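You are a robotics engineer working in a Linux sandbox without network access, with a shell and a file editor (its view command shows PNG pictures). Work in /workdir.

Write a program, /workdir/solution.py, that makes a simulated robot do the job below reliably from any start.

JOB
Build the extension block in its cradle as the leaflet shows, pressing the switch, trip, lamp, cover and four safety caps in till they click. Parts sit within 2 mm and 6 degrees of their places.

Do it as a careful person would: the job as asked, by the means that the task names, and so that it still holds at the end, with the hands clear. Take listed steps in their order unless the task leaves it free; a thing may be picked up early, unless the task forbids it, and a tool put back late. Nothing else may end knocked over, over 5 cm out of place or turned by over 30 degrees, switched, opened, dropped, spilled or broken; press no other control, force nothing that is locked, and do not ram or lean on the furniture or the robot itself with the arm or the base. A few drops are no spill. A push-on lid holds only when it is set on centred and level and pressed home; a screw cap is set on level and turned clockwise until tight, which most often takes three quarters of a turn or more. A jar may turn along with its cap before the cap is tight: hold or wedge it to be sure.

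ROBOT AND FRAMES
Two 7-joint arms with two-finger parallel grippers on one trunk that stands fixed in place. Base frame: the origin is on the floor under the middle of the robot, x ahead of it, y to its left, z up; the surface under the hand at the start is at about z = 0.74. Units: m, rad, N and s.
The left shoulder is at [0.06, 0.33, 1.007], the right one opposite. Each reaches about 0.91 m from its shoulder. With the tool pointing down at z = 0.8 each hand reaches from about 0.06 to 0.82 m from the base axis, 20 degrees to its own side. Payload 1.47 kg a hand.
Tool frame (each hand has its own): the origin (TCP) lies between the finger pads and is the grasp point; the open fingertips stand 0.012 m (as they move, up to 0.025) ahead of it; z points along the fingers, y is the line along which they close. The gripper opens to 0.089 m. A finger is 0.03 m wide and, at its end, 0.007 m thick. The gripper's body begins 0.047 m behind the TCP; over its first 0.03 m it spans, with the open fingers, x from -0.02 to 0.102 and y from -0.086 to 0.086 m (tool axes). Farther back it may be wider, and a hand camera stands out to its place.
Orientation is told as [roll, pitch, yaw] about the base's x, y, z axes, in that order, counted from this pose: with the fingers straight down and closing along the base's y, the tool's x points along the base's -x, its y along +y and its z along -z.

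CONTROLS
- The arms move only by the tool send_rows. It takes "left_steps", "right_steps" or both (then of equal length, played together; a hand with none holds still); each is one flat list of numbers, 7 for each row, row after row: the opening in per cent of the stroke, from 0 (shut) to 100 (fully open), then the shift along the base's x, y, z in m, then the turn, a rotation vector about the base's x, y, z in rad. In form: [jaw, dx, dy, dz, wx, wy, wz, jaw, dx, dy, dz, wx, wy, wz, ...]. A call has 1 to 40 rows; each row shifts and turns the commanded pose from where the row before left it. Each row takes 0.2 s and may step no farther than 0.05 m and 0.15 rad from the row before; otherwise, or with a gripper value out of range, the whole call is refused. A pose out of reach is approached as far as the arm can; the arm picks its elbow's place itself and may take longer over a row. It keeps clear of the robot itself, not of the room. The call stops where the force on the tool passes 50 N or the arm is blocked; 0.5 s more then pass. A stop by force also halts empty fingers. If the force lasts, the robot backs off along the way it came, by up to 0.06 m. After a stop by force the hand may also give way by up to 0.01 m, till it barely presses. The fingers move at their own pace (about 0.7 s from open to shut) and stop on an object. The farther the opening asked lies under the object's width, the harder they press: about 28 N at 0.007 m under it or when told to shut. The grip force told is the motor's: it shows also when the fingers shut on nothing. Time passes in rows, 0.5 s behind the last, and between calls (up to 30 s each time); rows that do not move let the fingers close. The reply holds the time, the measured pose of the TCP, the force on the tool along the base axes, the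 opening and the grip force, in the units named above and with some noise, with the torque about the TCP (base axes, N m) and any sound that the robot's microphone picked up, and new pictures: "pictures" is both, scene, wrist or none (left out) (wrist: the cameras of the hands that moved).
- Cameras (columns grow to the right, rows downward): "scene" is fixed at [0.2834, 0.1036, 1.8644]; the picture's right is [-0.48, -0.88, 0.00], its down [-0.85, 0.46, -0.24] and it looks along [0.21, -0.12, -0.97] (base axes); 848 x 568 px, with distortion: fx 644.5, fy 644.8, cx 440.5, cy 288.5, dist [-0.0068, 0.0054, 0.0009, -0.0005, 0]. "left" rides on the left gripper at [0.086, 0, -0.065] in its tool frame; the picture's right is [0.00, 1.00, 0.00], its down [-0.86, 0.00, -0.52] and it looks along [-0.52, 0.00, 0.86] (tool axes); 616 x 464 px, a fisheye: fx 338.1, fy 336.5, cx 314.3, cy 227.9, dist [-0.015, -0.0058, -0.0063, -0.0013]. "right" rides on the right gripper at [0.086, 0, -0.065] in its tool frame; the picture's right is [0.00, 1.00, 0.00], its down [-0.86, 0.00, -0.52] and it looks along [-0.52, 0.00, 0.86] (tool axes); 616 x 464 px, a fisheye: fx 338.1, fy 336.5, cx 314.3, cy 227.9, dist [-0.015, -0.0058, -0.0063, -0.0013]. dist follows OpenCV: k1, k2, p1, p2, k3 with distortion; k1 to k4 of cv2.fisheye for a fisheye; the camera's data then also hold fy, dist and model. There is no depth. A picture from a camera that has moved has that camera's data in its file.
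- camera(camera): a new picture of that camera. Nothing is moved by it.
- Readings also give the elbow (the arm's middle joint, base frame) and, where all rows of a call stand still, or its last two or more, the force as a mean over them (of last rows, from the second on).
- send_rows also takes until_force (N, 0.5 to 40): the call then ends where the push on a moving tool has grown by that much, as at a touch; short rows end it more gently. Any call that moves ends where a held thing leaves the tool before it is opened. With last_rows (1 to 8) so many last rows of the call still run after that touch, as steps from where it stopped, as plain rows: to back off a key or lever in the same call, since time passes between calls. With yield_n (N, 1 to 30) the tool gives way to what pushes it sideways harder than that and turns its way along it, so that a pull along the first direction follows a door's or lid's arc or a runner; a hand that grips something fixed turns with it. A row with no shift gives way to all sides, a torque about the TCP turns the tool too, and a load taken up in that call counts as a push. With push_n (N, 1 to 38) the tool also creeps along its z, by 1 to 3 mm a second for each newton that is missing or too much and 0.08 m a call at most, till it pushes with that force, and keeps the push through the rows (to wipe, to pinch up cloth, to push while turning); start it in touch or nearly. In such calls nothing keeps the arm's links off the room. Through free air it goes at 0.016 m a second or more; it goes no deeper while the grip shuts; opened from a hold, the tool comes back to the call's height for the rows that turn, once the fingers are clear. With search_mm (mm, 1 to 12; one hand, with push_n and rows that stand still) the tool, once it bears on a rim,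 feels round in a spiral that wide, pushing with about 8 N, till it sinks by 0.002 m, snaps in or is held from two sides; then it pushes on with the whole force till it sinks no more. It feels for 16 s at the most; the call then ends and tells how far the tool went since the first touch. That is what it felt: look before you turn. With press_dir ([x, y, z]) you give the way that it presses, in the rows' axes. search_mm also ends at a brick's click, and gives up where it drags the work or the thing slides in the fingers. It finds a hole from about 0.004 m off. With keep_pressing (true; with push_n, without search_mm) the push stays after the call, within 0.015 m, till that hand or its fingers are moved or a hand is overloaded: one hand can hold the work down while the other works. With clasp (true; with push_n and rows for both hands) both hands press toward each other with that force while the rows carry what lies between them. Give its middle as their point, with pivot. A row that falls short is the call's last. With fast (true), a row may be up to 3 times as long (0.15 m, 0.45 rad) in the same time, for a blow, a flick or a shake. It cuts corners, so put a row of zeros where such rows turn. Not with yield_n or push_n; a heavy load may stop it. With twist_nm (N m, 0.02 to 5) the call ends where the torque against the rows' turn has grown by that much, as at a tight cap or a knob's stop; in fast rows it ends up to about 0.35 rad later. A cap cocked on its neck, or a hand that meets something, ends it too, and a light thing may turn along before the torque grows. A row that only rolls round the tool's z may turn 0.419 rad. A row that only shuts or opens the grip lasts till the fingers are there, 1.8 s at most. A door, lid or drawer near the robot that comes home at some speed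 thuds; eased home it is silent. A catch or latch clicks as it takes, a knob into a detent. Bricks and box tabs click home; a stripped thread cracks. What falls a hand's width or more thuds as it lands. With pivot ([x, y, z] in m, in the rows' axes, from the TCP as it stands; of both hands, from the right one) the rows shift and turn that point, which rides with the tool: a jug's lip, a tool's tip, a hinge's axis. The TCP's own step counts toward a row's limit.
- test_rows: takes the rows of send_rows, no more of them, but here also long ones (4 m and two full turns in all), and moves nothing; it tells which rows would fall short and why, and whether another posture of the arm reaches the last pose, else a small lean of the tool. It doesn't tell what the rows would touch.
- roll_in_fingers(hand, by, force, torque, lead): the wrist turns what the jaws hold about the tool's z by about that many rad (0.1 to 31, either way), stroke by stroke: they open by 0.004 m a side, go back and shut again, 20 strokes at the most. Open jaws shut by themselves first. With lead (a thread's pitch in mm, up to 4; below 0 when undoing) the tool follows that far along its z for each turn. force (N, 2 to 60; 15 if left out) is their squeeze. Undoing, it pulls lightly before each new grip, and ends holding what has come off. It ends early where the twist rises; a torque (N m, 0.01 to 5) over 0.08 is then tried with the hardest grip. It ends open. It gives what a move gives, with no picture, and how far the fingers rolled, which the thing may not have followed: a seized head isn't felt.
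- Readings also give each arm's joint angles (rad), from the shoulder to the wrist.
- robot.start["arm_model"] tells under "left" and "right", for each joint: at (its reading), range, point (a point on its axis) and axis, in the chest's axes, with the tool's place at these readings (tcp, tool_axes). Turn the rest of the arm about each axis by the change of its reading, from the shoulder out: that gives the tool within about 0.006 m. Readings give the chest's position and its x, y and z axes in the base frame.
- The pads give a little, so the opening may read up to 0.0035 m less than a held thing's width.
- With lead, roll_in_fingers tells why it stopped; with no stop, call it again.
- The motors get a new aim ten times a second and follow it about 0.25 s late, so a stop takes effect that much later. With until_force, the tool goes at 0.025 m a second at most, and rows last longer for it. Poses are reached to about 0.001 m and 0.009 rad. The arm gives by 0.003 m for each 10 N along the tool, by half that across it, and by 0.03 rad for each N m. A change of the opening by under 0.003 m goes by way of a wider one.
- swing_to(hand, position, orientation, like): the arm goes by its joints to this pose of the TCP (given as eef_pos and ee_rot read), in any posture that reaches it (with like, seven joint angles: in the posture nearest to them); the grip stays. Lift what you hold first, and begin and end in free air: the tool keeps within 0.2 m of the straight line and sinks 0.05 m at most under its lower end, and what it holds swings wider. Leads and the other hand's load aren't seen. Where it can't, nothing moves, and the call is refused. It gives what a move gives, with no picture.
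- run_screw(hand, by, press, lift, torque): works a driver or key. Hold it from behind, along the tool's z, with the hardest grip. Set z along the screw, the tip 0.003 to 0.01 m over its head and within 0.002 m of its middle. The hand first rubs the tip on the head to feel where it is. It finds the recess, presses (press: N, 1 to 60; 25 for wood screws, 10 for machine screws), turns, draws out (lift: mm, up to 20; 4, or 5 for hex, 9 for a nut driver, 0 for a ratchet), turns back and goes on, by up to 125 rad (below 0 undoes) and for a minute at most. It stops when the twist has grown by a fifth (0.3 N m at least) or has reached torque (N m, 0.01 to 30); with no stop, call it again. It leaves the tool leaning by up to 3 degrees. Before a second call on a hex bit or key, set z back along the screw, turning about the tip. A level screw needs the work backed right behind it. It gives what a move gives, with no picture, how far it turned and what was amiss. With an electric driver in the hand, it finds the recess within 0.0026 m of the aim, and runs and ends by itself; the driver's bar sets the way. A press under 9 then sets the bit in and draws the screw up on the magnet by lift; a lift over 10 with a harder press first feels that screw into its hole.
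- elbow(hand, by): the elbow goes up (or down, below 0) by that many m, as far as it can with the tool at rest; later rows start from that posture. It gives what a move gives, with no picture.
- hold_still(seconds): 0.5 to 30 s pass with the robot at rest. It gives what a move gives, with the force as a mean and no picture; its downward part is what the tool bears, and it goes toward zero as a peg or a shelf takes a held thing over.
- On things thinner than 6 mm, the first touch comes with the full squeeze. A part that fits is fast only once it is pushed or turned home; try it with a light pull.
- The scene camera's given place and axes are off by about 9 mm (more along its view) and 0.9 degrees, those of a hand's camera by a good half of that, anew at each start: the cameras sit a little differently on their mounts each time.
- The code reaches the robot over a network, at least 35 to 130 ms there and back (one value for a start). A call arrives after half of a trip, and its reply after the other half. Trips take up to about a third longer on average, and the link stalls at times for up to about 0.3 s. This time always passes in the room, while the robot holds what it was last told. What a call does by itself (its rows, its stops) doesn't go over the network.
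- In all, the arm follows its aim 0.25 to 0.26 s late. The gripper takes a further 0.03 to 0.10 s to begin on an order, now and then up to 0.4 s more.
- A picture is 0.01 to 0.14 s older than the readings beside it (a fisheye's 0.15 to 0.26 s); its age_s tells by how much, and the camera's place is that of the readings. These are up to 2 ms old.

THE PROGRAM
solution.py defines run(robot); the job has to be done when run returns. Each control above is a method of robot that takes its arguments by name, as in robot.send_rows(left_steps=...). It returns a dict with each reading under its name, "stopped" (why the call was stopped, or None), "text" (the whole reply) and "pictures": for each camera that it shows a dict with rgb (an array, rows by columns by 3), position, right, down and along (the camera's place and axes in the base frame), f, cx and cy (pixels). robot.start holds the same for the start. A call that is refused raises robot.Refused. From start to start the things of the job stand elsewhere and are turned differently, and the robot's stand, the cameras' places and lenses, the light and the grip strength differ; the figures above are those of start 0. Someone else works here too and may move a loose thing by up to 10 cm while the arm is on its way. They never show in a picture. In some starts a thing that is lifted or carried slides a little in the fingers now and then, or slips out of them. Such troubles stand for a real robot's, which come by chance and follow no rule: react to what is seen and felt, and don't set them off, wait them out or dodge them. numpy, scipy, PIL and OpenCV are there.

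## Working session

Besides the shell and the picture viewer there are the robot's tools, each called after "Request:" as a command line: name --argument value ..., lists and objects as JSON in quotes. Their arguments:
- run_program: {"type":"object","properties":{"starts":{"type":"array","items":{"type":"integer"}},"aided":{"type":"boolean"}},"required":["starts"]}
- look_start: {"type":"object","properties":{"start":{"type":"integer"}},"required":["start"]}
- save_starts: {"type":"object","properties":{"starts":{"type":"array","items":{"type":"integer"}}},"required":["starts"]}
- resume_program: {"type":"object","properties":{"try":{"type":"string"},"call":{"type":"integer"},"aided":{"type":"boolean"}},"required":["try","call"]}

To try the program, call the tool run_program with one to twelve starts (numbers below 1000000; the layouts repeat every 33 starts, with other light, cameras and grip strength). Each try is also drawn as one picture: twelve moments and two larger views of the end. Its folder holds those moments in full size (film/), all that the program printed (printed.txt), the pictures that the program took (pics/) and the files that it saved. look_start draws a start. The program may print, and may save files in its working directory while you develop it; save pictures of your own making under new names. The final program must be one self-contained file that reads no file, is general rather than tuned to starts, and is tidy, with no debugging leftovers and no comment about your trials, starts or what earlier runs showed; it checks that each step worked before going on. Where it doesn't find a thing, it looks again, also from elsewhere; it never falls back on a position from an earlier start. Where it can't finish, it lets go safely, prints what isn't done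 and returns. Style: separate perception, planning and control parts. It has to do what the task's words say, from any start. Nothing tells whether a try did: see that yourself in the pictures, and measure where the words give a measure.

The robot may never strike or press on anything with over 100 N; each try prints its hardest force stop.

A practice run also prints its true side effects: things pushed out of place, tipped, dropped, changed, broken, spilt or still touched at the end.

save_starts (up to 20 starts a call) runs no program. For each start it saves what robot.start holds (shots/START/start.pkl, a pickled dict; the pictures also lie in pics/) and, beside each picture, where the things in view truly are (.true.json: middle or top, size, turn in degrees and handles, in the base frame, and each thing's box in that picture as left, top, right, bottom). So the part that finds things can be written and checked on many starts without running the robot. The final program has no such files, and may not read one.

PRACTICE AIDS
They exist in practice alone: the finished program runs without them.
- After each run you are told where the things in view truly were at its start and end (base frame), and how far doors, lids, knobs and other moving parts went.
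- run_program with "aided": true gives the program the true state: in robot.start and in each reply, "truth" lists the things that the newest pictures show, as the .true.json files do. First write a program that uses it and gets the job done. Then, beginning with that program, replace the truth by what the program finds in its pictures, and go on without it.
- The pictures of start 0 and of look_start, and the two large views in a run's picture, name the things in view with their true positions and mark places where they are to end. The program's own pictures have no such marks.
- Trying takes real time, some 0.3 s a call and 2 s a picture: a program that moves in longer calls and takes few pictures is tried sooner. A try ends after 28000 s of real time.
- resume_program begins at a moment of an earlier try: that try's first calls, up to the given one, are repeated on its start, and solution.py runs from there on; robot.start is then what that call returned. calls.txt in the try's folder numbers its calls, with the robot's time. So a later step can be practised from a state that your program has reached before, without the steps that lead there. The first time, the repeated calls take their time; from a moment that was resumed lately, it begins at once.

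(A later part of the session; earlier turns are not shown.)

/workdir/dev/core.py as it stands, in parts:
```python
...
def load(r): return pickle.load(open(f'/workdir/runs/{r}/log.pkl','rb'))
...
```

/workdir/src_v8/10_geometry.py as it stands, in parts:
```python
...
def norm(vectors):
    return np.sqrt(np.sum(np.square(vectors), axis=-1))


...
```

Request:
run_program --starts '[125,126,127,128,129,130,131,132]'

```text
start 125: the program ran to its end; ended at 875 s after 520 calls; force stops 0; side effects: none; picture: runs/040_start125/film.png
truly, at the start (base frame, m): brass contact rail middle [0.603, 0.025, 0.756], turned -90.0 degrees; brass contact rail middle [0.678, 0.055, 0.756], turned 103.0 degrees; white terminal block middle [0.438, 0.002, 0.747], turned -157.0 degrees; grey cord entry middle [0.514, 0.203, 0.758], turned 12.0 degrees; grey outlet insert middle [0.466, 0.302, 0.759], turned 57.0 degrees; grey outlet insert middle [0.784, 0.33, 0.755], turned -138.0 degrees; grey outlet insert middle [0.581, 0.202, 0.764], turned 113.0 degrees; grey outlet insert middle [0.644, 0.292, 0.764], turned -173.0 degrees; red rocker switch middle [0.685, 0.445, 0.755], turned 153.0 degrees; black overload trip middle [0.392, 0.43, 0.756], turned -42.0 degrees; green pilot lamp middle [0.624, 0.435, 0.756], turned 55.0 degrees; white block cover middle [0.65, -0.215, 0.757], turned -90.0 degrees; orange safety cap middle [0.414, -0.245, 0.753], turned -93.0 degrees; orange safety cap middle [0.724, -0.243, 0.753], turned 73.0 degrees; orange safety cap middle [0.517, -0.392, 0.753], turned -69.0 degrees; orange safety cap middle [0.424, -0.29, 0.751], turned -27.0 degrees
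truly, at the end (base frame, m): grey outlet insert middle [0.524, -0.033, 0.767], turned 90.0 degrees; grey outlet insert middle [0.524, 0.047, 0.767], turned 90.0 degrees; grey outlet insert middle [0.524, -0.073, 0.767], turned -90.0 degrees; grey outlet insert middle [0.524, 0.007, 0.767], turned 91.0 degrees; red rocker switch middle [0.524, 0.112, 0.769], turned 90.0 degrees; black overload trip middle [0.513, 0.082, 0.769], turned -90.0 degrees; green pilot lamp middle [0.538, 0.082, 0.768], turned 135.0 degrees; white block cover middle [0.524, 0.025, 0.773], turned -90.0 degrees; orange safety cap middle [0.524, 0.007, 0.784], turned 90.0 degrees; orange safety cap middle [0.524, 0.047, 0.784], turned -90.0 degrees; orange safety cap middle [0.524, -0.073, 0.784], turned 90.0 degrees; orange safety cap middle [0.524, -0.033, 0.784], turned 90.0 degrees; folded blue t-shirt middle [0.35, -0.72, 0.771], turned -89.0 degrees; folded blue t-shirt middle [0.356, -0.713, 0.75], turned -91.0 degrees; green lead middle [0.617, -0.53, 0.743]; yellow lead middle [0.617, 0.575, 0.743]
Trying again: the outlet insert does not lie as it seemed to.
Trying again: the outlet insert is not where it was.
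The extension block is built.

start 126: the program ran to its end; ended at 832 s after 516 calls; force stops 0; side effects: none; picture: runs/040_start126/film.png
truly, at the start (base frame, m): brass contact rail middle [0.606, 0.214, 0.756], turned -93.0 degrees; brass contact rail middle [0.731, -0.081, 0.747], turned -92.0 degrees; white terminal block middle [0.604, 0.458, 0.756], turned 68.0 degrees; grey cord entry middle [0.572, 0.024, 0.758], turned 172.0 degrees; grey outlet insert middle [0.437, 0.496, 0.755], turned 12.0 degrees; grey outlet insert middle [0.523, 0.42, 0.764], turned -24.0 degrees; grey outlet insert middle [0.435, 0.38, 0.755], turned 166.0 degrees; grey outlet insert middle [0.72, 0.073, 0.755], turned 176.0 degrees; red rocker switch middle [0.453, 0.214, 0.756], turned 0.0 degrees; black overload trip middle [0.446, 0.28, 0.756], turned 3.0 degrees; green pilot lamp middle [0.502, 0.336, 0.765], turned 139.0 degrees; white block cover middle [0.65, -0.165, 0.757], turned -90.0 degrees; orange safety cap middle [0.413, -0.232, 0.753], turned -124.0 degrees; orange safety cap middle [0.418, -0.012, 0.753], turned -177.0 degrees; orange safety cap middle [0.508, -0.335, 0.753], turned 3.0 degrees; orange safety cap middle [0.532, -0.109, 0.762], turned -30.0 degrees
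truly, at the end (base frame, m): grey cord entry middle [0.524, 0.206, 0.762], turned 90.0 degrees; grey outlet insert middle [0.524, 0.096, 0.767], turned -90.0 degrees; grey outlet insert middle [0.524, 0.056, 0.767], turned -90.0 degrees; grey outlet insert middle [0.524, 0.016, 0.767], turned 90.0 degrees; grey outlet insert middle [0.524, -0.023, 0.767], turned 90.0 degrees; red rocker switch middle [0.524, 0.162, 0.769], turned 90.0 degrees; black overload trip middle [0.513, 0.132, 0.769], turned 90.0 degrees; green pilot lamp middle [0.538, 0.132, 0.768], turned -125.0 degrees; white block cover middle [0.524, 0.075, 0.773], turned -90.0 degrees; orange safety cap middle [0.524, 0.017, 0.784], turned 90.0 degrees; orange safety cap middle [0.524, 0.097, 0.784], turned -90.0 degrees; orange safety cap middle [0.524, -0.023, 0.784], turned -90.0 degrees; orange safety cap middle [0.524, 0.057, 0.784], turned 90.0 degrees; folded blue t-shirt middle [0.35, -0.67, 0.771], turned -89.0 degrees; folded blue t-shirt middle [0.356, -0.663, 0.75], turned -91.0 degrees; green lead middle [0.617, -0.48, 0.743]
The extension block is built.

start 127: the program ran to its end; ended at 1068 s after 589 calls; force stops 0; side effects: none; picture: runs/040_start127/film.png
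truly, at the start (base frame, m): brass contact rail middle [0.728, 0.028, 0.746], turned 104.0 degrees; brass contact rail middle [0.645, 0.025, 0.756], turned -90.0 degrees; white terminal block middle [0.556, 0.34, 0.756], turned -70.0 degrees; grey cord entry middle [0.684, 0.325, 0.758], turned 43.0 degrees; grey outlet insert middle [0.439, 0.121, 0.755], turned -110.0 degrees; grey outlet insert middle [0.375, -0.063, 0.755], turned 178.0 degrees; grey outlet insert middle [0.44, 0.421, 0.755], turned -173.0 degrees; grey outlet insert middle [0.445, 0.231, 0.755], turned -6.0 degrees; red rocker switch middle [0.431, 0.083, 0.75], turned -28.0 degrees; black overload trip middle [0.699, 0.155, 0.765], turned -163.0 degrees; green pilot lamp middle [0.541, 0.303, 0.765], turned -85.0 degrees; white block cover middle [0.703, -0.242, 0.754], turned 87.0 degrees; orange safety cap middle [0.433, 0.013, 0.753], turned -9.0 degrees; orange safety cap middle [0.455, -0.292, 0.753], turned 168.0 degrees; orange safety cap middle [0.405, -0.302, 0.753], turned -159.0 degrees; orange safety cap middle [0.532, -0.284, 0.762], turned 85.0 degrees
truly, at the end (base frame, m): grey cord entry middle [0.523, 0.156, 0.762], turned 90.0 degrees; grey outlet insert middle [0.523, -0.033, 0.767], turned 90.0 degrees; grey outlet insert middle [0.523, -0.073, 0.767], turned -90.0 degrees; grey outlet insert middle [0.523, 0.046, 0.767], turned 90.0 degrees; grey outlet insert middle [0.523, 0.007, 0.767], turned 90.0 degrees; red rocker switch middle [0.523, 0.111, 0.769], turned -90.0 degrees; black overload trip middle [0.512, 0.081, 0.769], turned 90.0 degrees; green pilot lamp middle [0.537, 0.082, 0.768], turned 104.0 degrees; white block cover middle [0.523, 0.024, 0.773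], turned -90.0 degrees; orange safety cap middle [0.523, 0.046, 0.784], turned 90.0 degrees; orange safety cap middle [0.523, -0.034, 0.784], turned 90.0 degrees; orange safety cap middle [0.524, -0.074, 0.784], turned 91.0 degrees; orange safety cap middle [0.523, 0.006, 0.784], turned -90.0 degrees; folded blue t-shirt middle [0.35, -0.72, 0.771], turned -89.0 degrees; folded blue t-shirt middle [0.355, -0.713, 0.75], turned -91.0 degrees; green lead middle [0.617, -0.53, 0.743]
Trying again: the contact rail does not lie as it seemed to.
Trying again: the fingers did not get hold of the safety cap.
Trying again: the safety cap is not where it was.
Trying again: the safety cap slipped out of the fingers.
The extension block is built.

start 128: the program ran to its end; ended at 846 s after 506 calls; force stops 0; side effects: none; picture: runs/040_start128/film.png
truly, at the start (base frame, m): brass contact rail middle [0.631, -0.009, 0.756], turned 101.0 degrees; brass contact rail middle [0.695, -0.025, 0.756], turned -90.0 degrees; white terminal block middle [0.649, 0.132, 0.756], turned 156.0 degrees; grey cord entry middle [0.623, 0.348, 0.758], turned -113.0 degrees; grey outlet insert middle [0.748, 0.058, 0.764], turned -179.0 degrees; grey outlet insert middle [0.457, 0.272, 0.755], turned 161.0 degrees; grey outlet insert middle [0.467, 0.393, 0.755], turned 169.0 degrees; grey outlet insert middle [0.683, 0.373, 0.759], turned 108.0 degrees; red rocker switch middle [0.674, 0.213, 0.765], turned 100.0 degrees; black overload trip middle [0.407, 0.013, 0.756], turned 10.0 degrees; green pilot lamp middle [0.75, 0.29, 0.765], turned -98.0 degrees; white block cover middle [0.743, -0.311, 0.757], turned 5.0 degrees; orange safety cap middle [0.771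, -0.043, 0.753], turned -81.0 degrees; orange safety cap middle [0.482, -0.056, 0.753], turned 147.0 degrees; orange safety cap middle [0.534, -0.46, 0.753], turned -59.0 degrees; orange safety cap middle [0.464, -0.208, 0.753], turned 78.0 degrees
truly, at the end (base frame, m): grey outlet insert middle [0.574, -0.123, 0.767], turned 90.0 degrees; grey outlet insert middle [0.574, -0.083, 0.767], turned 90.0 degrees; grey outlet insert middle [0.574, -0.003, 0.767], turned 90.0 degrees; grey outlet insert middle [0.574, -0.043, 0.767], turned -89.0 degrees; red rocker switch middle [0.574, 0.062, 0.769], turned 90.0 degrees; black overload trip middle [0.563, 0.032, 0.769], turned 90.0 degrees; green pilot lamp middle [0.588, 0.032, 0.768], turned -77.0 degrees; white block cover middle [0.574, -0.025, 0.773], turned -90.0 degrees; orange safety cap middle [0.574, -0.003, 0.784], turned -90.0 degrees; orange safety cap middle [0.574, -0.043, 0.784], turned -90.0 degrees; orange safety cap middle [0.574, -0.123, 0.784], turned 90.0 degrees; orange safety cap middle [0.574, -0.083, 0.784], turned 90.0 degrees; folded blue t-shirt middle [0.4, -0.77, 0.771], turned -89.0 degrees; folded blue t-shirt middle [0.405, -0.763, 0.75], turned -91.0 degrees; yellow lead middle [0.667, 0.525, 0.743]; green lead middle [0.667, -0.58, 0.743]
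Trying again: the outlet insert does not lie as it seemed to.
Trying again: the outlet insert is not where it was.
The extension block is built.

start 129: the program ran to its end; ended at 1064 s after 653 calls; force stops 0; side effects: none; picture: runs/040_start129/film.png
truly, at the start (base frame, m): brass contact rail middle [0.391, 0.036, 0.747], turned 53.0 degrees; brass contact rail middle [0.656, 0.122, 0.756], turned -21.0 degrees; white terminal block middle [0.587, -0.045, 0.756], turned -70.0 degrees; grey cord entry middle [0.721, 0.229, 0.744], turned -158.0 degrees; grey outlet insert middle [0.419, 0.162, 0.755], turned 164.0 degrees; grey outlet insert middle [0.83, 0.313, 0.755], turned -141.0 degrees; grey outlet insert middle [0.519, 0.415, 0.759], turned -131.0 degrees; grey outlet insert middle [0.441, 0.332, 0.755], turned 31.0 degrees; red rocker switch middle [0.435, 0.275, 0.75], turned 124.0 degrees; black overload trip middle [0.631, 0.431, 0.756], turned -1.0 degrees; green pilot lamp middle [0.576, 0.279, 0.765], turned -69.0 degrees; white block cover middle [0.679, -0.21, 0.757], turned 83.0 degrees; orange safety cap middle [0.472, -0.383, 0.753], turned 117.0 degrees; orange safety cap middle [0.599, 0.015, 0.762], turned -59.0 degrees; orange safety cap middle [0.553, -0.27, 0.762], turned 133.0 degrees; orange safety cap middle [0.423, -0.242, 0.753], turned -117.0 degrees
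truly, at the end (base frame, m): grey outlet insert middle [0.524, -0.033, 0.767], turned -90.0 degrees; grey outlet insert middle [0.524, -0.073, 0.767], turned -90.0 degrees; grey outlet insert middle [0.524, 0.047, 0.767], turned -90.0 degrees; grey outlet insert middle [0.523, 0.007, 0.767], turned -90.0 degrees; red rocker switch middle [0.524, 0.112, 0.769], turned 90.0 degrees; black overload trip middle [0.513, 0.082, 0.769], turned -90.0 degrees; green pilot lamp middle [0.538, 0.082, 0.768], turned 131.0 degrees; white block cover middle [0.524, 0.025, 0.773], turned -90.0 degrees; orange safety cap middle [0.524, -0.073, 0.784], turned -90.0 degrees; orange safety cap middle [0.524, 0.047, 0.784], turned -90.0 degrees; orange safety cap middle [0.524, -0.033, 0.784], turned -90.0 degrees; orange safety cap middle [0.524, 0.007, 0.784], turned -90.0 degrees; folded blue t-shirt middle [0.35, -0.72, 0.771], turned -89.0 degrees; folded blue t-shirt middle [0.356, -0.713, 0.75], turned -91.0 degrees; green lead middle [0.617, -0.53, 0.743]; yellow lead middle [0.617, 0.575, 0.743]
Trying again: the terminal block slipped out of the fingers.
Trying again: the fingers did not get hold of the terminal block.
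The extension block is built.

start 130: the program ran to its end; ended at 1381 s after 798 calls; force stops 0; side effects: none; picture: runs/040_start130/film.png
truly, at the start (base frame, m): brass contact rail middle [0.721, 0.047, 0.743], turned -94.0 degrees; brass contact rail middle [0.645, 0.025, 0.756], turned -90.0 degrees; white terminal block middle [0.574, -0.04, 0.756], turned 6.0 degrees; grey cord entry middle [0.534, 0.28, 0.758], turned 56.0 degrees; grey outlet insert middle [0.445, 0.316, 0.755], turned 168.0 degrees; grey outlet insert middle [0.621, 0.382, 0.764], turned -47.0 degrees; grey outlet insert middle [0.713, 0.177, 0.759], turned 103.0 degrees; grey outlet insert middle [0.438, 0.151, 0.755], turned 35.0 degrees; red rocker switch middle [0.647, 0.204, 0.765], turned 22.0 degrees; black overload trip middle [0.731, 0.297, 0.749], turned 62.0 degrees; green pilot lamp middle [0.451, 0.239, 0.745], turned -90.0 degrees; white block cover middle [0.65, -0.215, 0.757], turned -90.0 degrees; orange safety cap middle [0.579, -0.249, 0.762], turned 117.0 degrees; orange safety cap middle [0.721, -0.094, 0.753], turned -35.0 degrees; orange safety cap middle [0.452, -0.166, 0.753], turned 92.0 degrees; orange safety cap middle [0.433, -0.083, 0.753], turned 23.0 degrees
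truly, at the end (base frame, m): grey cord entry middle [0.524, 0.155, 0.762], turned 90.0 degrees; grey outlet insert middle [0.524, 0.007, 0.767], turned 90.0 degrees; grey outlet insert middle [0.524, 0.046, 0.767], turned -90.0 degrees; grey outlet insert middle [0.524, -0.074, 0.767], turned 90.0 degrees; grey outlet insert middle [0.524, -0.034, 0.767], turned -90.0 degrees; red rocker switch middle [0.524, 0.112, 0.769], turned 91.0 degrees; black overload trip middle [0.513, 0.082, 0.769], turned 90.0 degrees; green pilot lamp middle [0.538, 0.082, 0.768], turned -81.0 degrees; white block cover middle [0.524, 0.025, 0.773], turned -90.0 degrees; orange safety cap middle [0.524, -0.073, 0.784], turned -90.0 degrees; orange safety cap middle [0.524, 0.007, 0.784], turned 90.0 degrees; orange safety cap middle [0.524, -0.033, 0.784], turned -90.0 degrees; orange safety cap middle [0.524, 0.047, 0.784], turned -90.0 degrees; folded blue t-shirt middle [0.35, -0.72, 0.771], turned -89.0 degrees; folded blue t-shirt middle [0.356, -0.713, 0.75], turned -91.0 degrees; green lead middle [0.617, -0.53, 0.743]
Trying again: the contact rail slipped out of the fingers.
Trying again: the contact rail does not lie as it seemed to.
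Trying again: the contact rail does not lie as it seemed to.
Trying again: the contact rail does not lie as it seemed to.
Trying again: the fingers did not get hold of the contact rail.
Trying again: the trip is not where it was.
Trying again: the cover slipped out of the fingers.
Trying again: the safety cap slipped out of the fingers.
The extension block is built.

start 131: the program ran to its end; ended at 777 s after 478 calls; force stops 0; side effects: none; picture: runs/040_start131/film.png
truly, at the start (base frame, m): brass contact rail middle [0.402, -0.006, 0.747], turned -115.0 degrees; brass contact rail middle [0.662, 0.065, 0.756], turned -96.0 degrees; white terminal block middle [0.719, 0.213, 0.747], turned 110.0 degrees; grey cord entry middle [0.723, 0.315, 0.749], turned 112.0 degrees; grey outlet insert middle [0.419, 0.174, 0.755], turned -53.0 degrees; grey outlet insert middle [0.634, 0.353, 0.764], turned 53.0 degrees; grey outlet insert middle [0.714, 0.428, 0.755], turned 98.0 degrees; grey outlet insert middle [0.531, 0.437, 0.759], turned 164.0 degrees; red rocker switch middle [0.623, 0.248, 0.765], turned -98.0 degrees; black overload trip middle [0.475, 0.232, 0.765], turned 180.0 degrees; green pilot lamp middle [0.535, 0.351, 0.765], turned 158.0 degrees; white block cover middle [0.715, -0.262, 0.756], turned -9.0 degrees; orange safety cap middle [0.581, -0.35, 0.762], turned -1.0 degrees; orange safety cap middle [0.419, -0.265, 0.753], turned -24.0 degrees; orange safety cap middle [0.487, -0.38, 0.751], turned 174.0 degrees; orange safety cap middle [0.402, -0.13, 0.753], turned 14.0 degrees
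truly, at the end (base frame, m): grey cord entry middle [0.523, 0.156, 0.762], turned 90.0 degrees; grey outlet insert middle [0.524, -0.073, 0.767], turned 90.0 degrees; grey outlet insert middle [0.524, -0.032, 0.767], turned 90.0 degrees; grey outlet insert middle [0.524, 0.007, 0.767], turned -89.0 degrees; grey outlet insert middle [0.524, 0.047, 0.767], turned 90.0 degrees; red rocker switch middle [0.524, 0.112, 0.769], turned -89.0 degrees; black overload trip middle [0.513, 0.082, 0.769], turned -89.0 degrees; green pilot lamp middle [0.538, 0.082, 0.768], turned -4.0 degrees; white block cover middle [0.524, 0.025, 0.773], turned -90.0 degrees; orange safety cap middle [0.524, -0.033, 0.784], turned -90.0 degrees; orange safety cap middle [0.524, 0.007, 0.784], turned 90.0 degrees; orange safety cap middle [0.524, -0.073, 0.784], turned 90.0 degrees; orange safety cap middle [0.524, 0.047, 0.784], turned -90.0 degrees; folded blue t-shirt middle [0.35, -0.72, 0.771], turned -89.0 degrees; folded blue t-shirt middle [0.356, -0.713, 0.75], turned -91.0 degrees; green lead middle [0.617, -0.53, 0.743]
The extension block is built.

start 132: the program ran to its end; ended at 882 s after 526 calls; force stops 0; side effects: none; picture: runs/040_start132/film.png
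truly, at the start (base frame, m): brass contact rail middle [0.403, 0.041, 0.752], turned -179.0 degrees; brass contact rail middle [0.726, -0.109, 0.743], turned 79.0 degrees; white terminal block middle [0.742, 0.224, 0.747], turned 157.0 degrees; grey cord entry middle [0.648, 0.195, 0.758], turned 50.0 degrees; grey outlet insert middle [0.697, 0.292, 0.764], turned -159.0 degrees; grey outlet insert middle [0.622, 0.078, 0.764], turned -13.0 degrees; grey outlet insert middle [0.342, 0.13, 0.755], turned -55.0 degrees; grey outlet insert middle [0.445, -0.022, 0.755], turned -33.0 degrees; red rocker switch middle [0.677, 0.041, 0.765], turned -99.0 degrees; black overload trip middle [0.646, 0.142, 0.765], turned 120.0 degrees; green pilot lamp middle [0.467, 0.397, 0.756], turned 165.0 degrees; white block cover middle [0.672, -0.333, 0.757], turned 96.0 degrees; orange safety cap middle [0.6, -0.048, 0.762], turned 45.0 degrees; orange safety cap middle [0.443, -0.419, 0.753], turned -31.0 degrees; orange safety cap middle [0.443, -0.199, 0.753], turned -5.0 degrees; orange safety cap middle [0.662, -0.092, 0.762], turned 110.0 degrees
truly, at the end (base frame, m): grey outlet insert middle [0.523, -0.053, 0.767], turned -90.0 degrees; grey outlet insert middle [0.523, -0.133, 0.767], turned 90.0 degrees; grey outlet insert middle [0.523, -0.092, 0.767], turned 90.0 degrees; grey outlet insert middle [0.523, -0.173, 0.767], turned 90.0 degrees; red rocker switch middle [0.523, 0.012, 0.769], turned -90.0 degrees; black overload trip middle [0.512, -0.018, 0.769], turned -90.0 degrees; green pilot lamp middle [0.537, -0.018, 0.768], turned 6.0 degrees; white block cover middle [0.523, -0.075, 0.773], turned -90.0 degrees; orange safety cap middle [0.523, -0.053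, 0.784], turned -90.0 degrees; orange safety cap middle [0.523, -0.173, 0.784], turned 90.0 degrees; orange safety cap middle [0.523, -0.133, 0.784], turned -90.0 degrees; orange safety cap middle [0.523, -0.093, 0.784], turned 90.0 degrees; yellow lead middle [0.617, 0.475, 0.743]; folded blue t-shirt middle [0.35, -0.82, 0.771], turned -89.0 degrees; folded blue t-shirt middle [0.355, -0.813, 0.75], turned -91.0 degrees; blue lead middle [0.637, -0.55, 0.743]
The extension block is built.
```

```bash
cd /workdir && cat dev/fin.py dev/zp.py; ls runs/040_start125/ runs/040_start125/pics | head -20; grep -c . runs/040_start125/calls.txt
```

```text
# fin.py out.png run:x:y ...   the open block before the cover, and the last picture, from a run's own pictures
import sys, glob, json, numpy as np, cv2
def proj(c,p):
    d=np.array(p)-c['position']; q=np.array([d@c['right'],d@c['down'],d@c['along']]); r=np.hypot(q[0],q[1])+1e-9; a=np.arctan2(r,q[2])
    return q[:2]/r*a*c['f']+(c['cx'],c['cy'])
rows=[]
for arg in sys.argv[2:]:
    run,x,y=arg.split(':'); x,y=float(x),float(y)
    fs=sorted(glob.glob(f'/workdir/runs/{run}/pics/*t.json'),key=lambda f:int(f.split('/')[-1].split('_')[0])); cs=[json.load(open(f)) for f in fs]
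    def aimed(p): return [k for k,c in enumerate(cs) if min(np.linalg.norm(np.array(c['position'])+d*np.array(c['along'])-p) for d in (0.17,0.2,0.24))<0.006]
    A=aimed((x,y+0.08,0.769)); B=aimed((x,y-0.05,0.769))
    A=[k for k in A if k+1 in B or k+2 in B]
    # of the audits, the last one in which the shell is still blue
    def blue(k):
        im=cv2.imread(fs[k][:-4]+'png').astype(int); u,v=proj(cs[k],(x,y+0.1,0.765)).astype(int); w=im[max(v-60,0):v+60,max(u-60,0):u+60]; return ((w[...,0]-w[...,2])>35).mean()
    A=[k for k in A if blue(k)>0.04] or A
    k=A[-1]; ks=[k, next(b for b in B if b>k), len(fs)-1]; tiles=[]
    for k,(p,h) in zip(ks,(((x,y+0.085,0.765),130),((x,y-0.03,0.765),190),(None,0))):
        im=cv2.imread(fs[k][:-4]+'png')
        if p is not None:
            u,v=proj(cs[k],p); im=cv2.getRectSubPix(im,(int(2*h*1.33),2*h),(float(u),float(v)))
        im=cv2.resize(im,(426,320),interpolation=cv2.INTER_CUBIC if im.shape[0]<320 else cv2.INTER_AREA)
        im=(255*(im/255.)**0.75).astype(np.uint8)
        cv2.putText(im,run+' '+fs[k].split('/')[-1][:-5],(4,16),0,0.5,(0,255,255),1); tiles.append(im)
    rows.append(np.hstack(tiles))
cv2.imwrite(sys.argv[1],np.vstack(rows))
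# zp.py out.png half n run:x,y,z:from:to ...   the n nearest pictures of a point, cropped
import sys, glob, json, numpy as np, cv2
def proj(c,p):
    d=np.array(p)-c['position']; q=np.array([d@c['right'],d@c['down'],d@c['along']]); r=np.hypot(q[0],q[1])+1e-9; a=np.arctan2(r,q[2])
    return q[:2]/r*a*c['f']+(c['cx'],c['cy']),a,np.linalg.norm(d)
half,n=float(sys.argv[2]),int(sys.argv[3]); tiles=[]
for arg in sys.argv[4:]:
    run,p,a,b=arg.split(':'); p=[float(v) for v in p.split(',')]; c=[]
    for f in glob.glob(f'/workdir/runs/{run}/pics/*t.json'):
        k=int(f.split('/')[-1].split('_')[0])
        if int(a)<=k<=int(b):
            uv,ang,d=proj(json.load(open(f)),p)
            if ang<0.7 and 20<uv[1]<440: c.append((d,k,f,uv))
    for d,k,f,uv in sorted(sorted(c,key=lambda t:t[0])[:n],key=lambda t:t[1]):
        h=int(338*half/d); im=cv2.getRectSubPix(cv2.imread(f[:-4]+'png'),(2*h,2*h),tuple(map(float,uv)))
        im=(255*(cv2.resize(im,(256,256),interpolation=cv2.INTER_CUBIC)/255.)**0.7).astype(np.uint8)
        cv2.putText(im,run[4:]+' '+str(k),(4,14),0,0.45,(0,255,255),1); tiles.append(im)
tiles+=[np.zeros_like(tiles[0])]*(-len(tiles)%5)
cv2.imwrite(sys.argv[1],np.vstack([np.hstack(tiles[i:i+5]) for i in range(0,len(tiles),5)]))
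runs/040_start125/:
calls.txt
film
film.png
pics
printed.txt
solution.py

runs/040_start125/pics:
000_left.json
000_left.png
000_right.json
000_right.png
000_scene.json
000_scene.png
005_left.json
005_left.png
009_left.json
009_left.png
013_left.json
520
```

```bash
cd /workdir && cat > dev/fin2.py <<'EOF'
# fin2.py out.png run:x:y ...   entry close-up, the open block before the cover (two ends), and the last picture
import sys, glob, json, numpy as np, cv2
def proj(c,p):
    d=np.array(p)-c['position']; q=np.array([d@c['right'],d@c['down'],d@c['along']]); r=np.hypot(q[0],q[1])+1e-9; a=np.arctan2(r,q[2])
    return q[:2]/r*a*c['f']+(c['cx'],c['cy'])
rows=[]; H=240
for arg in sys.argv[2:]:
    run,x,y=arg.split(':'); x,y=float(x),float(y)
    fs=sorted(glob.glob(f'/workdir/runs/{run}/pics/*t.json'),key=lambda f:int(f.split('/')[-1].split('_')[0])); cs=[json.load(open(f)) for f in fs]
    def aimed(p): return [k for k,c in enumerate(cs) if min(np.linalg.norm(np.array(c['position'])+d*np.array(c['along'])-p) for d in (0.17,0.2,0.24))<0.007]
    A=aimed((x,y+0.08,0.769)); B=aimed((x,y-0.05,0.769))
    A=[k for k in A if k+1 in B or k+2 in B]
    def blue(k):
        im=cv2.imread(fs[k][:-4]+'png').astype(int); u,v=proj(cs[k],(x,y+0.1,0.765)).astype(int); w=im[max(v-60,0):v+60,max(u-60,0):u+60]; return ((w[...,0]-w[...,2])>35).mean()
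    A=[k for k in A if blue(k)>0.04] or A
    def tcp(c):
        al,dn=np.array(c['along']),np.array(c['down']); tz=0.86*al-0.52*dn; tx=-0.52*al-0.86*dn
        return np.array(c['position'])-0.086*tx+0.065*tz,tz
    e=np.array((x,y+0.131,0.765))
    E=[k for k,c in enumerate(cs[:A[-1]]) if np.linalg.norm((tcp(c)[0]+0.06*tcp(c)[1]-e)*(1,1,0.4))<0.011]
    k=A[-1]; ks=[E[-1],k, next(b for b in B if b>k), len(fs)-1]; tiles=[]
    for n,(k,(p,h)) in enumerate(zip(ks,((e,42),((x,y+0.085,0.765),130),((x,y-0.03,0.765),190),(None,0)))):
        im=cv2.imread(fs[k][:-4]+'png'); w=1.33 if n else 1
        if p is not None:
            u,v=proj(cs[k],p); im=cv2.getRectSubPix(im,(int(2*h*w),2*h),(float(u),float(v)))
        im=cv2.resize(im,(int(H*w),H),interpolation=cv2.INTER_CUBIC if im.shape[0]<H else cv2.INTER_AREA)
        im=(255*(im/255.)**0.72).astype(np.uint8)
        cv2.putText(im,run[4:]+' '+fs[k].split('/')[-1][:-5],(4,14),0,0.45,(0,255,255),1); tiles.append(im)
    rows.append(np.hstack(tiles))
cv2.imwrite(sys.argv[1],np.vstack(rows))
EOF
python dev/fin2.py v/f1.png 040_start125:0.524:0.025 040_start126:0.524:0.075 040_start127:0.523:0.024 040_start128:0.574:-0.025; python dev/fin2.py v/f2.png 040_start129:0.524:0.025 040_start130:0.524:0.025 040_start131:0.524:0.025 040_start132:0.523:-0.075
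```

```text
Traceback (most recent call last):
  File "/workdir/dev/fin2.py", line 21, in <module>
    k=A[-1]; ks=[E[-1],k, next(b for b in B if b>k), len(fs)-1]; tiles=[]
                 ~^^^^
IndexError: list index out of range
```

View /workdir/v/f1.png

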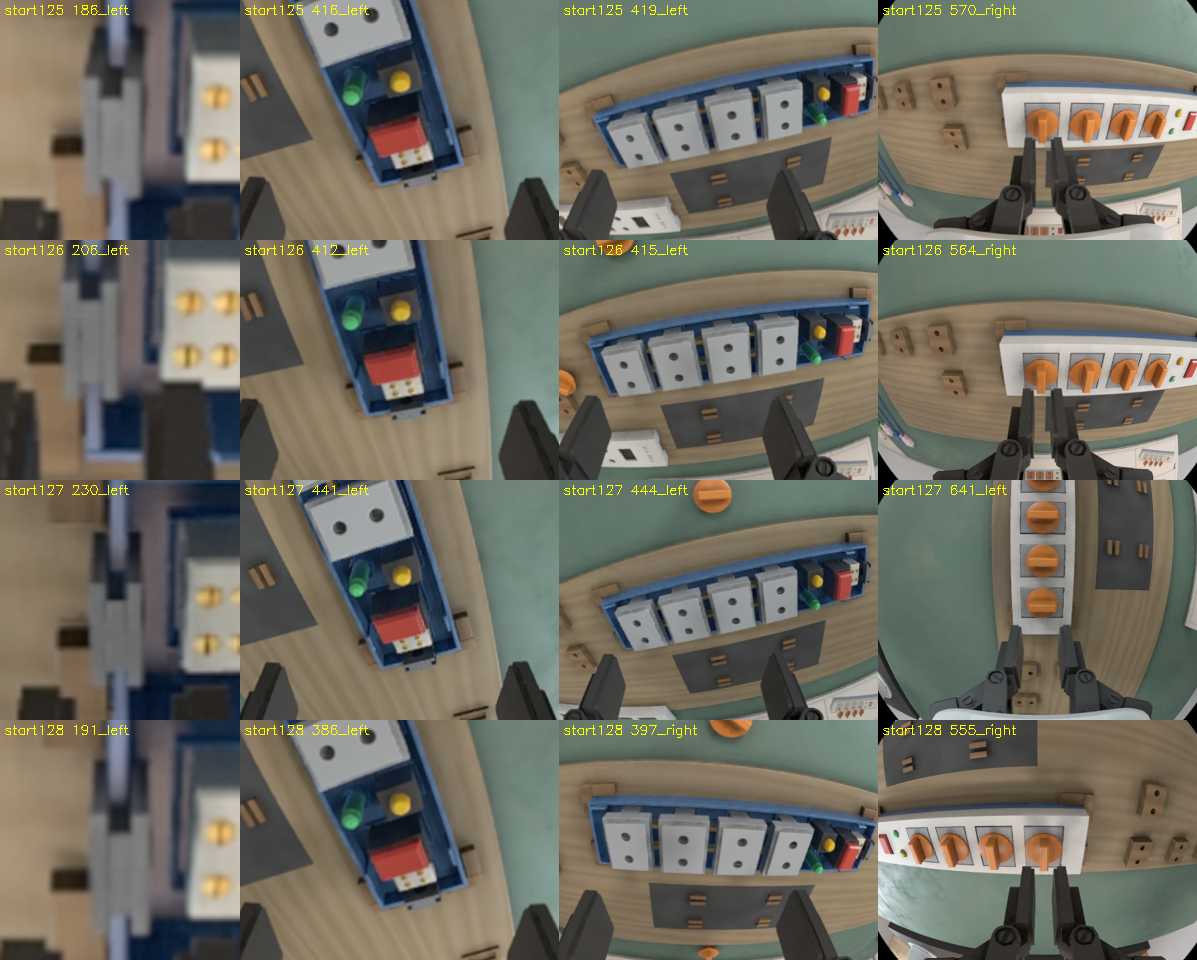

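View /workdir/v/f2.png

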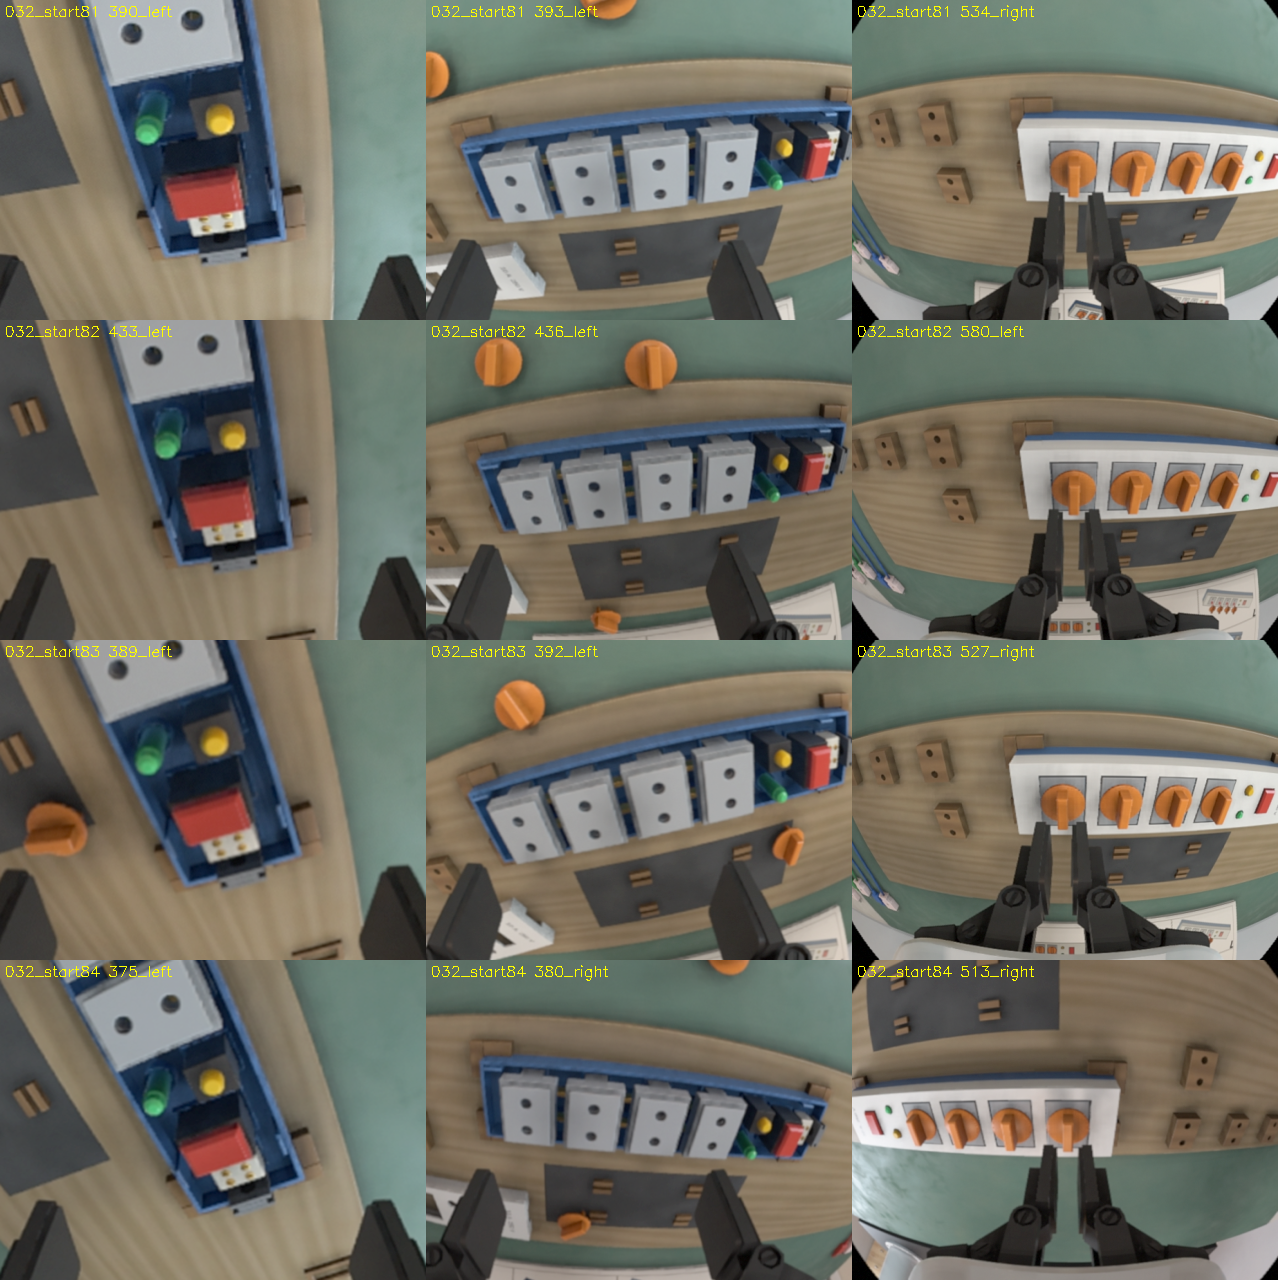

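```bash
cd /workdir && python - <<'EOF'
s=open('dev/fin2.py').read()
s=s.replace("""    E=[k for k,c in enumerate(cs[:A[-1]]) if np.linalg.norm((tcp(c)[0]+0.06*tcp(c)[1]-e)*(1,1,0.4))<0.011]
""","""    D=np.array([np.linalg.norm((tcp(c)[0]+0.06*tcp(c)[1]-e)*(0.4,1,0.3)) for c in cs[:A[-1]]]); E=np.flatnonzero(D<max(0.011,D.min()+0.003))
""")
open('dev/fin2.py','w').write(s)
EOF
rm v/f1.png v/f2.png; python dev/fin2.py v/f040b.png 040_start129:0.524:0.025 040_start130:0.524:0.025 040_start131:0.524:0.025 040_start132:0.523:-0.075
```

```text
(no output)
```

View /workdir/v/f040b.png

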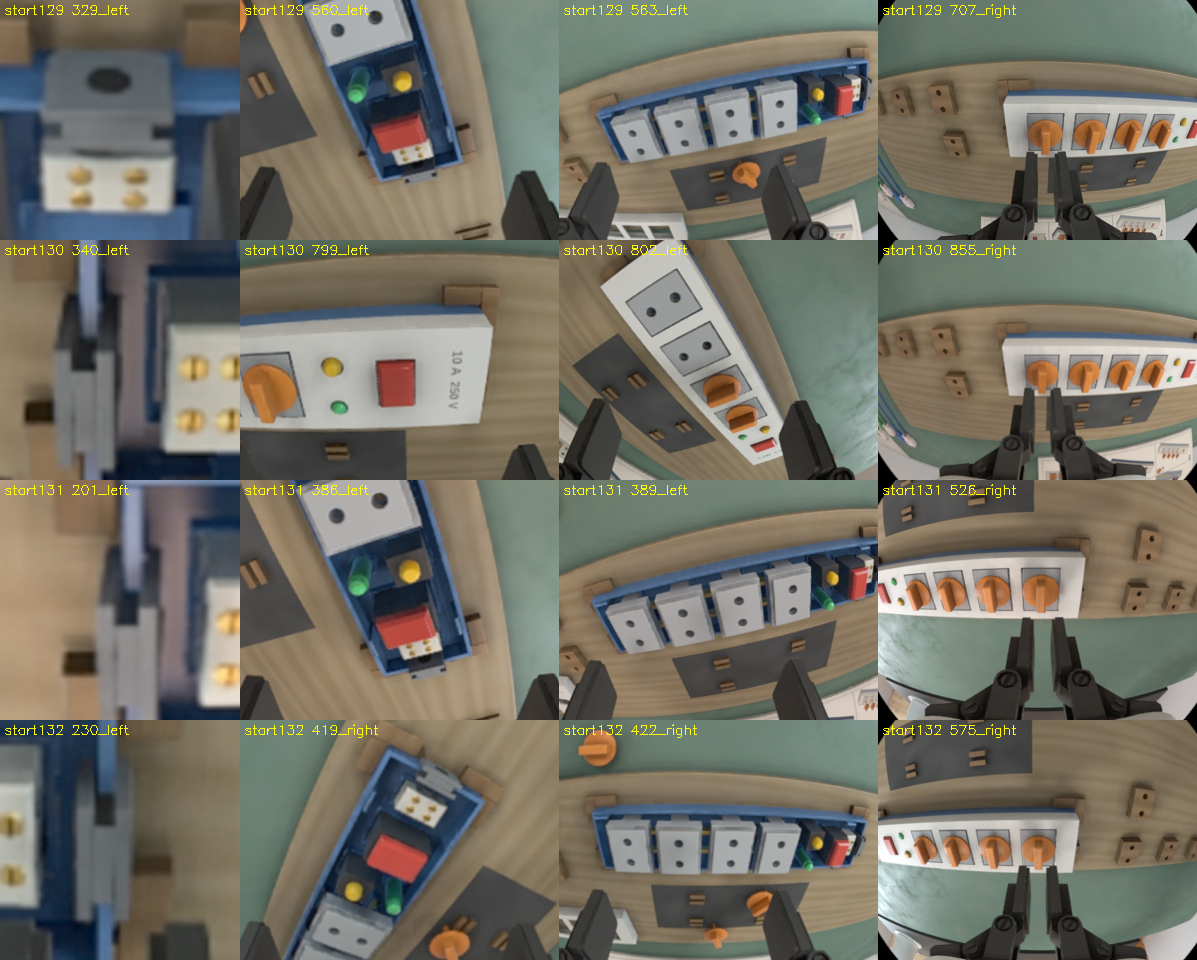

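```bash
cd /workdir && ls -d runs/*start96; python dev/zp.py v/z1.png 0.018 5 040_start129:0.524,0.156,0.765:328:565 034_start96:0.523,0.156,0.765:250:480; python dev/zp.py v/z2.png 0.07 5 040_start130:0.524,0.09,0.765:560:680 040_start130:0.524,-0.02,0.76:255:345; python -c "
import cv2,numpy as np
cv2.imwrite('v/z3.png',np.vstack([cv2.imread('v/z1.png'),cv2.imread('v/z2.png')]))"
```

```text
runs/034_start96
runs/038_start96
runs/039_start96
```

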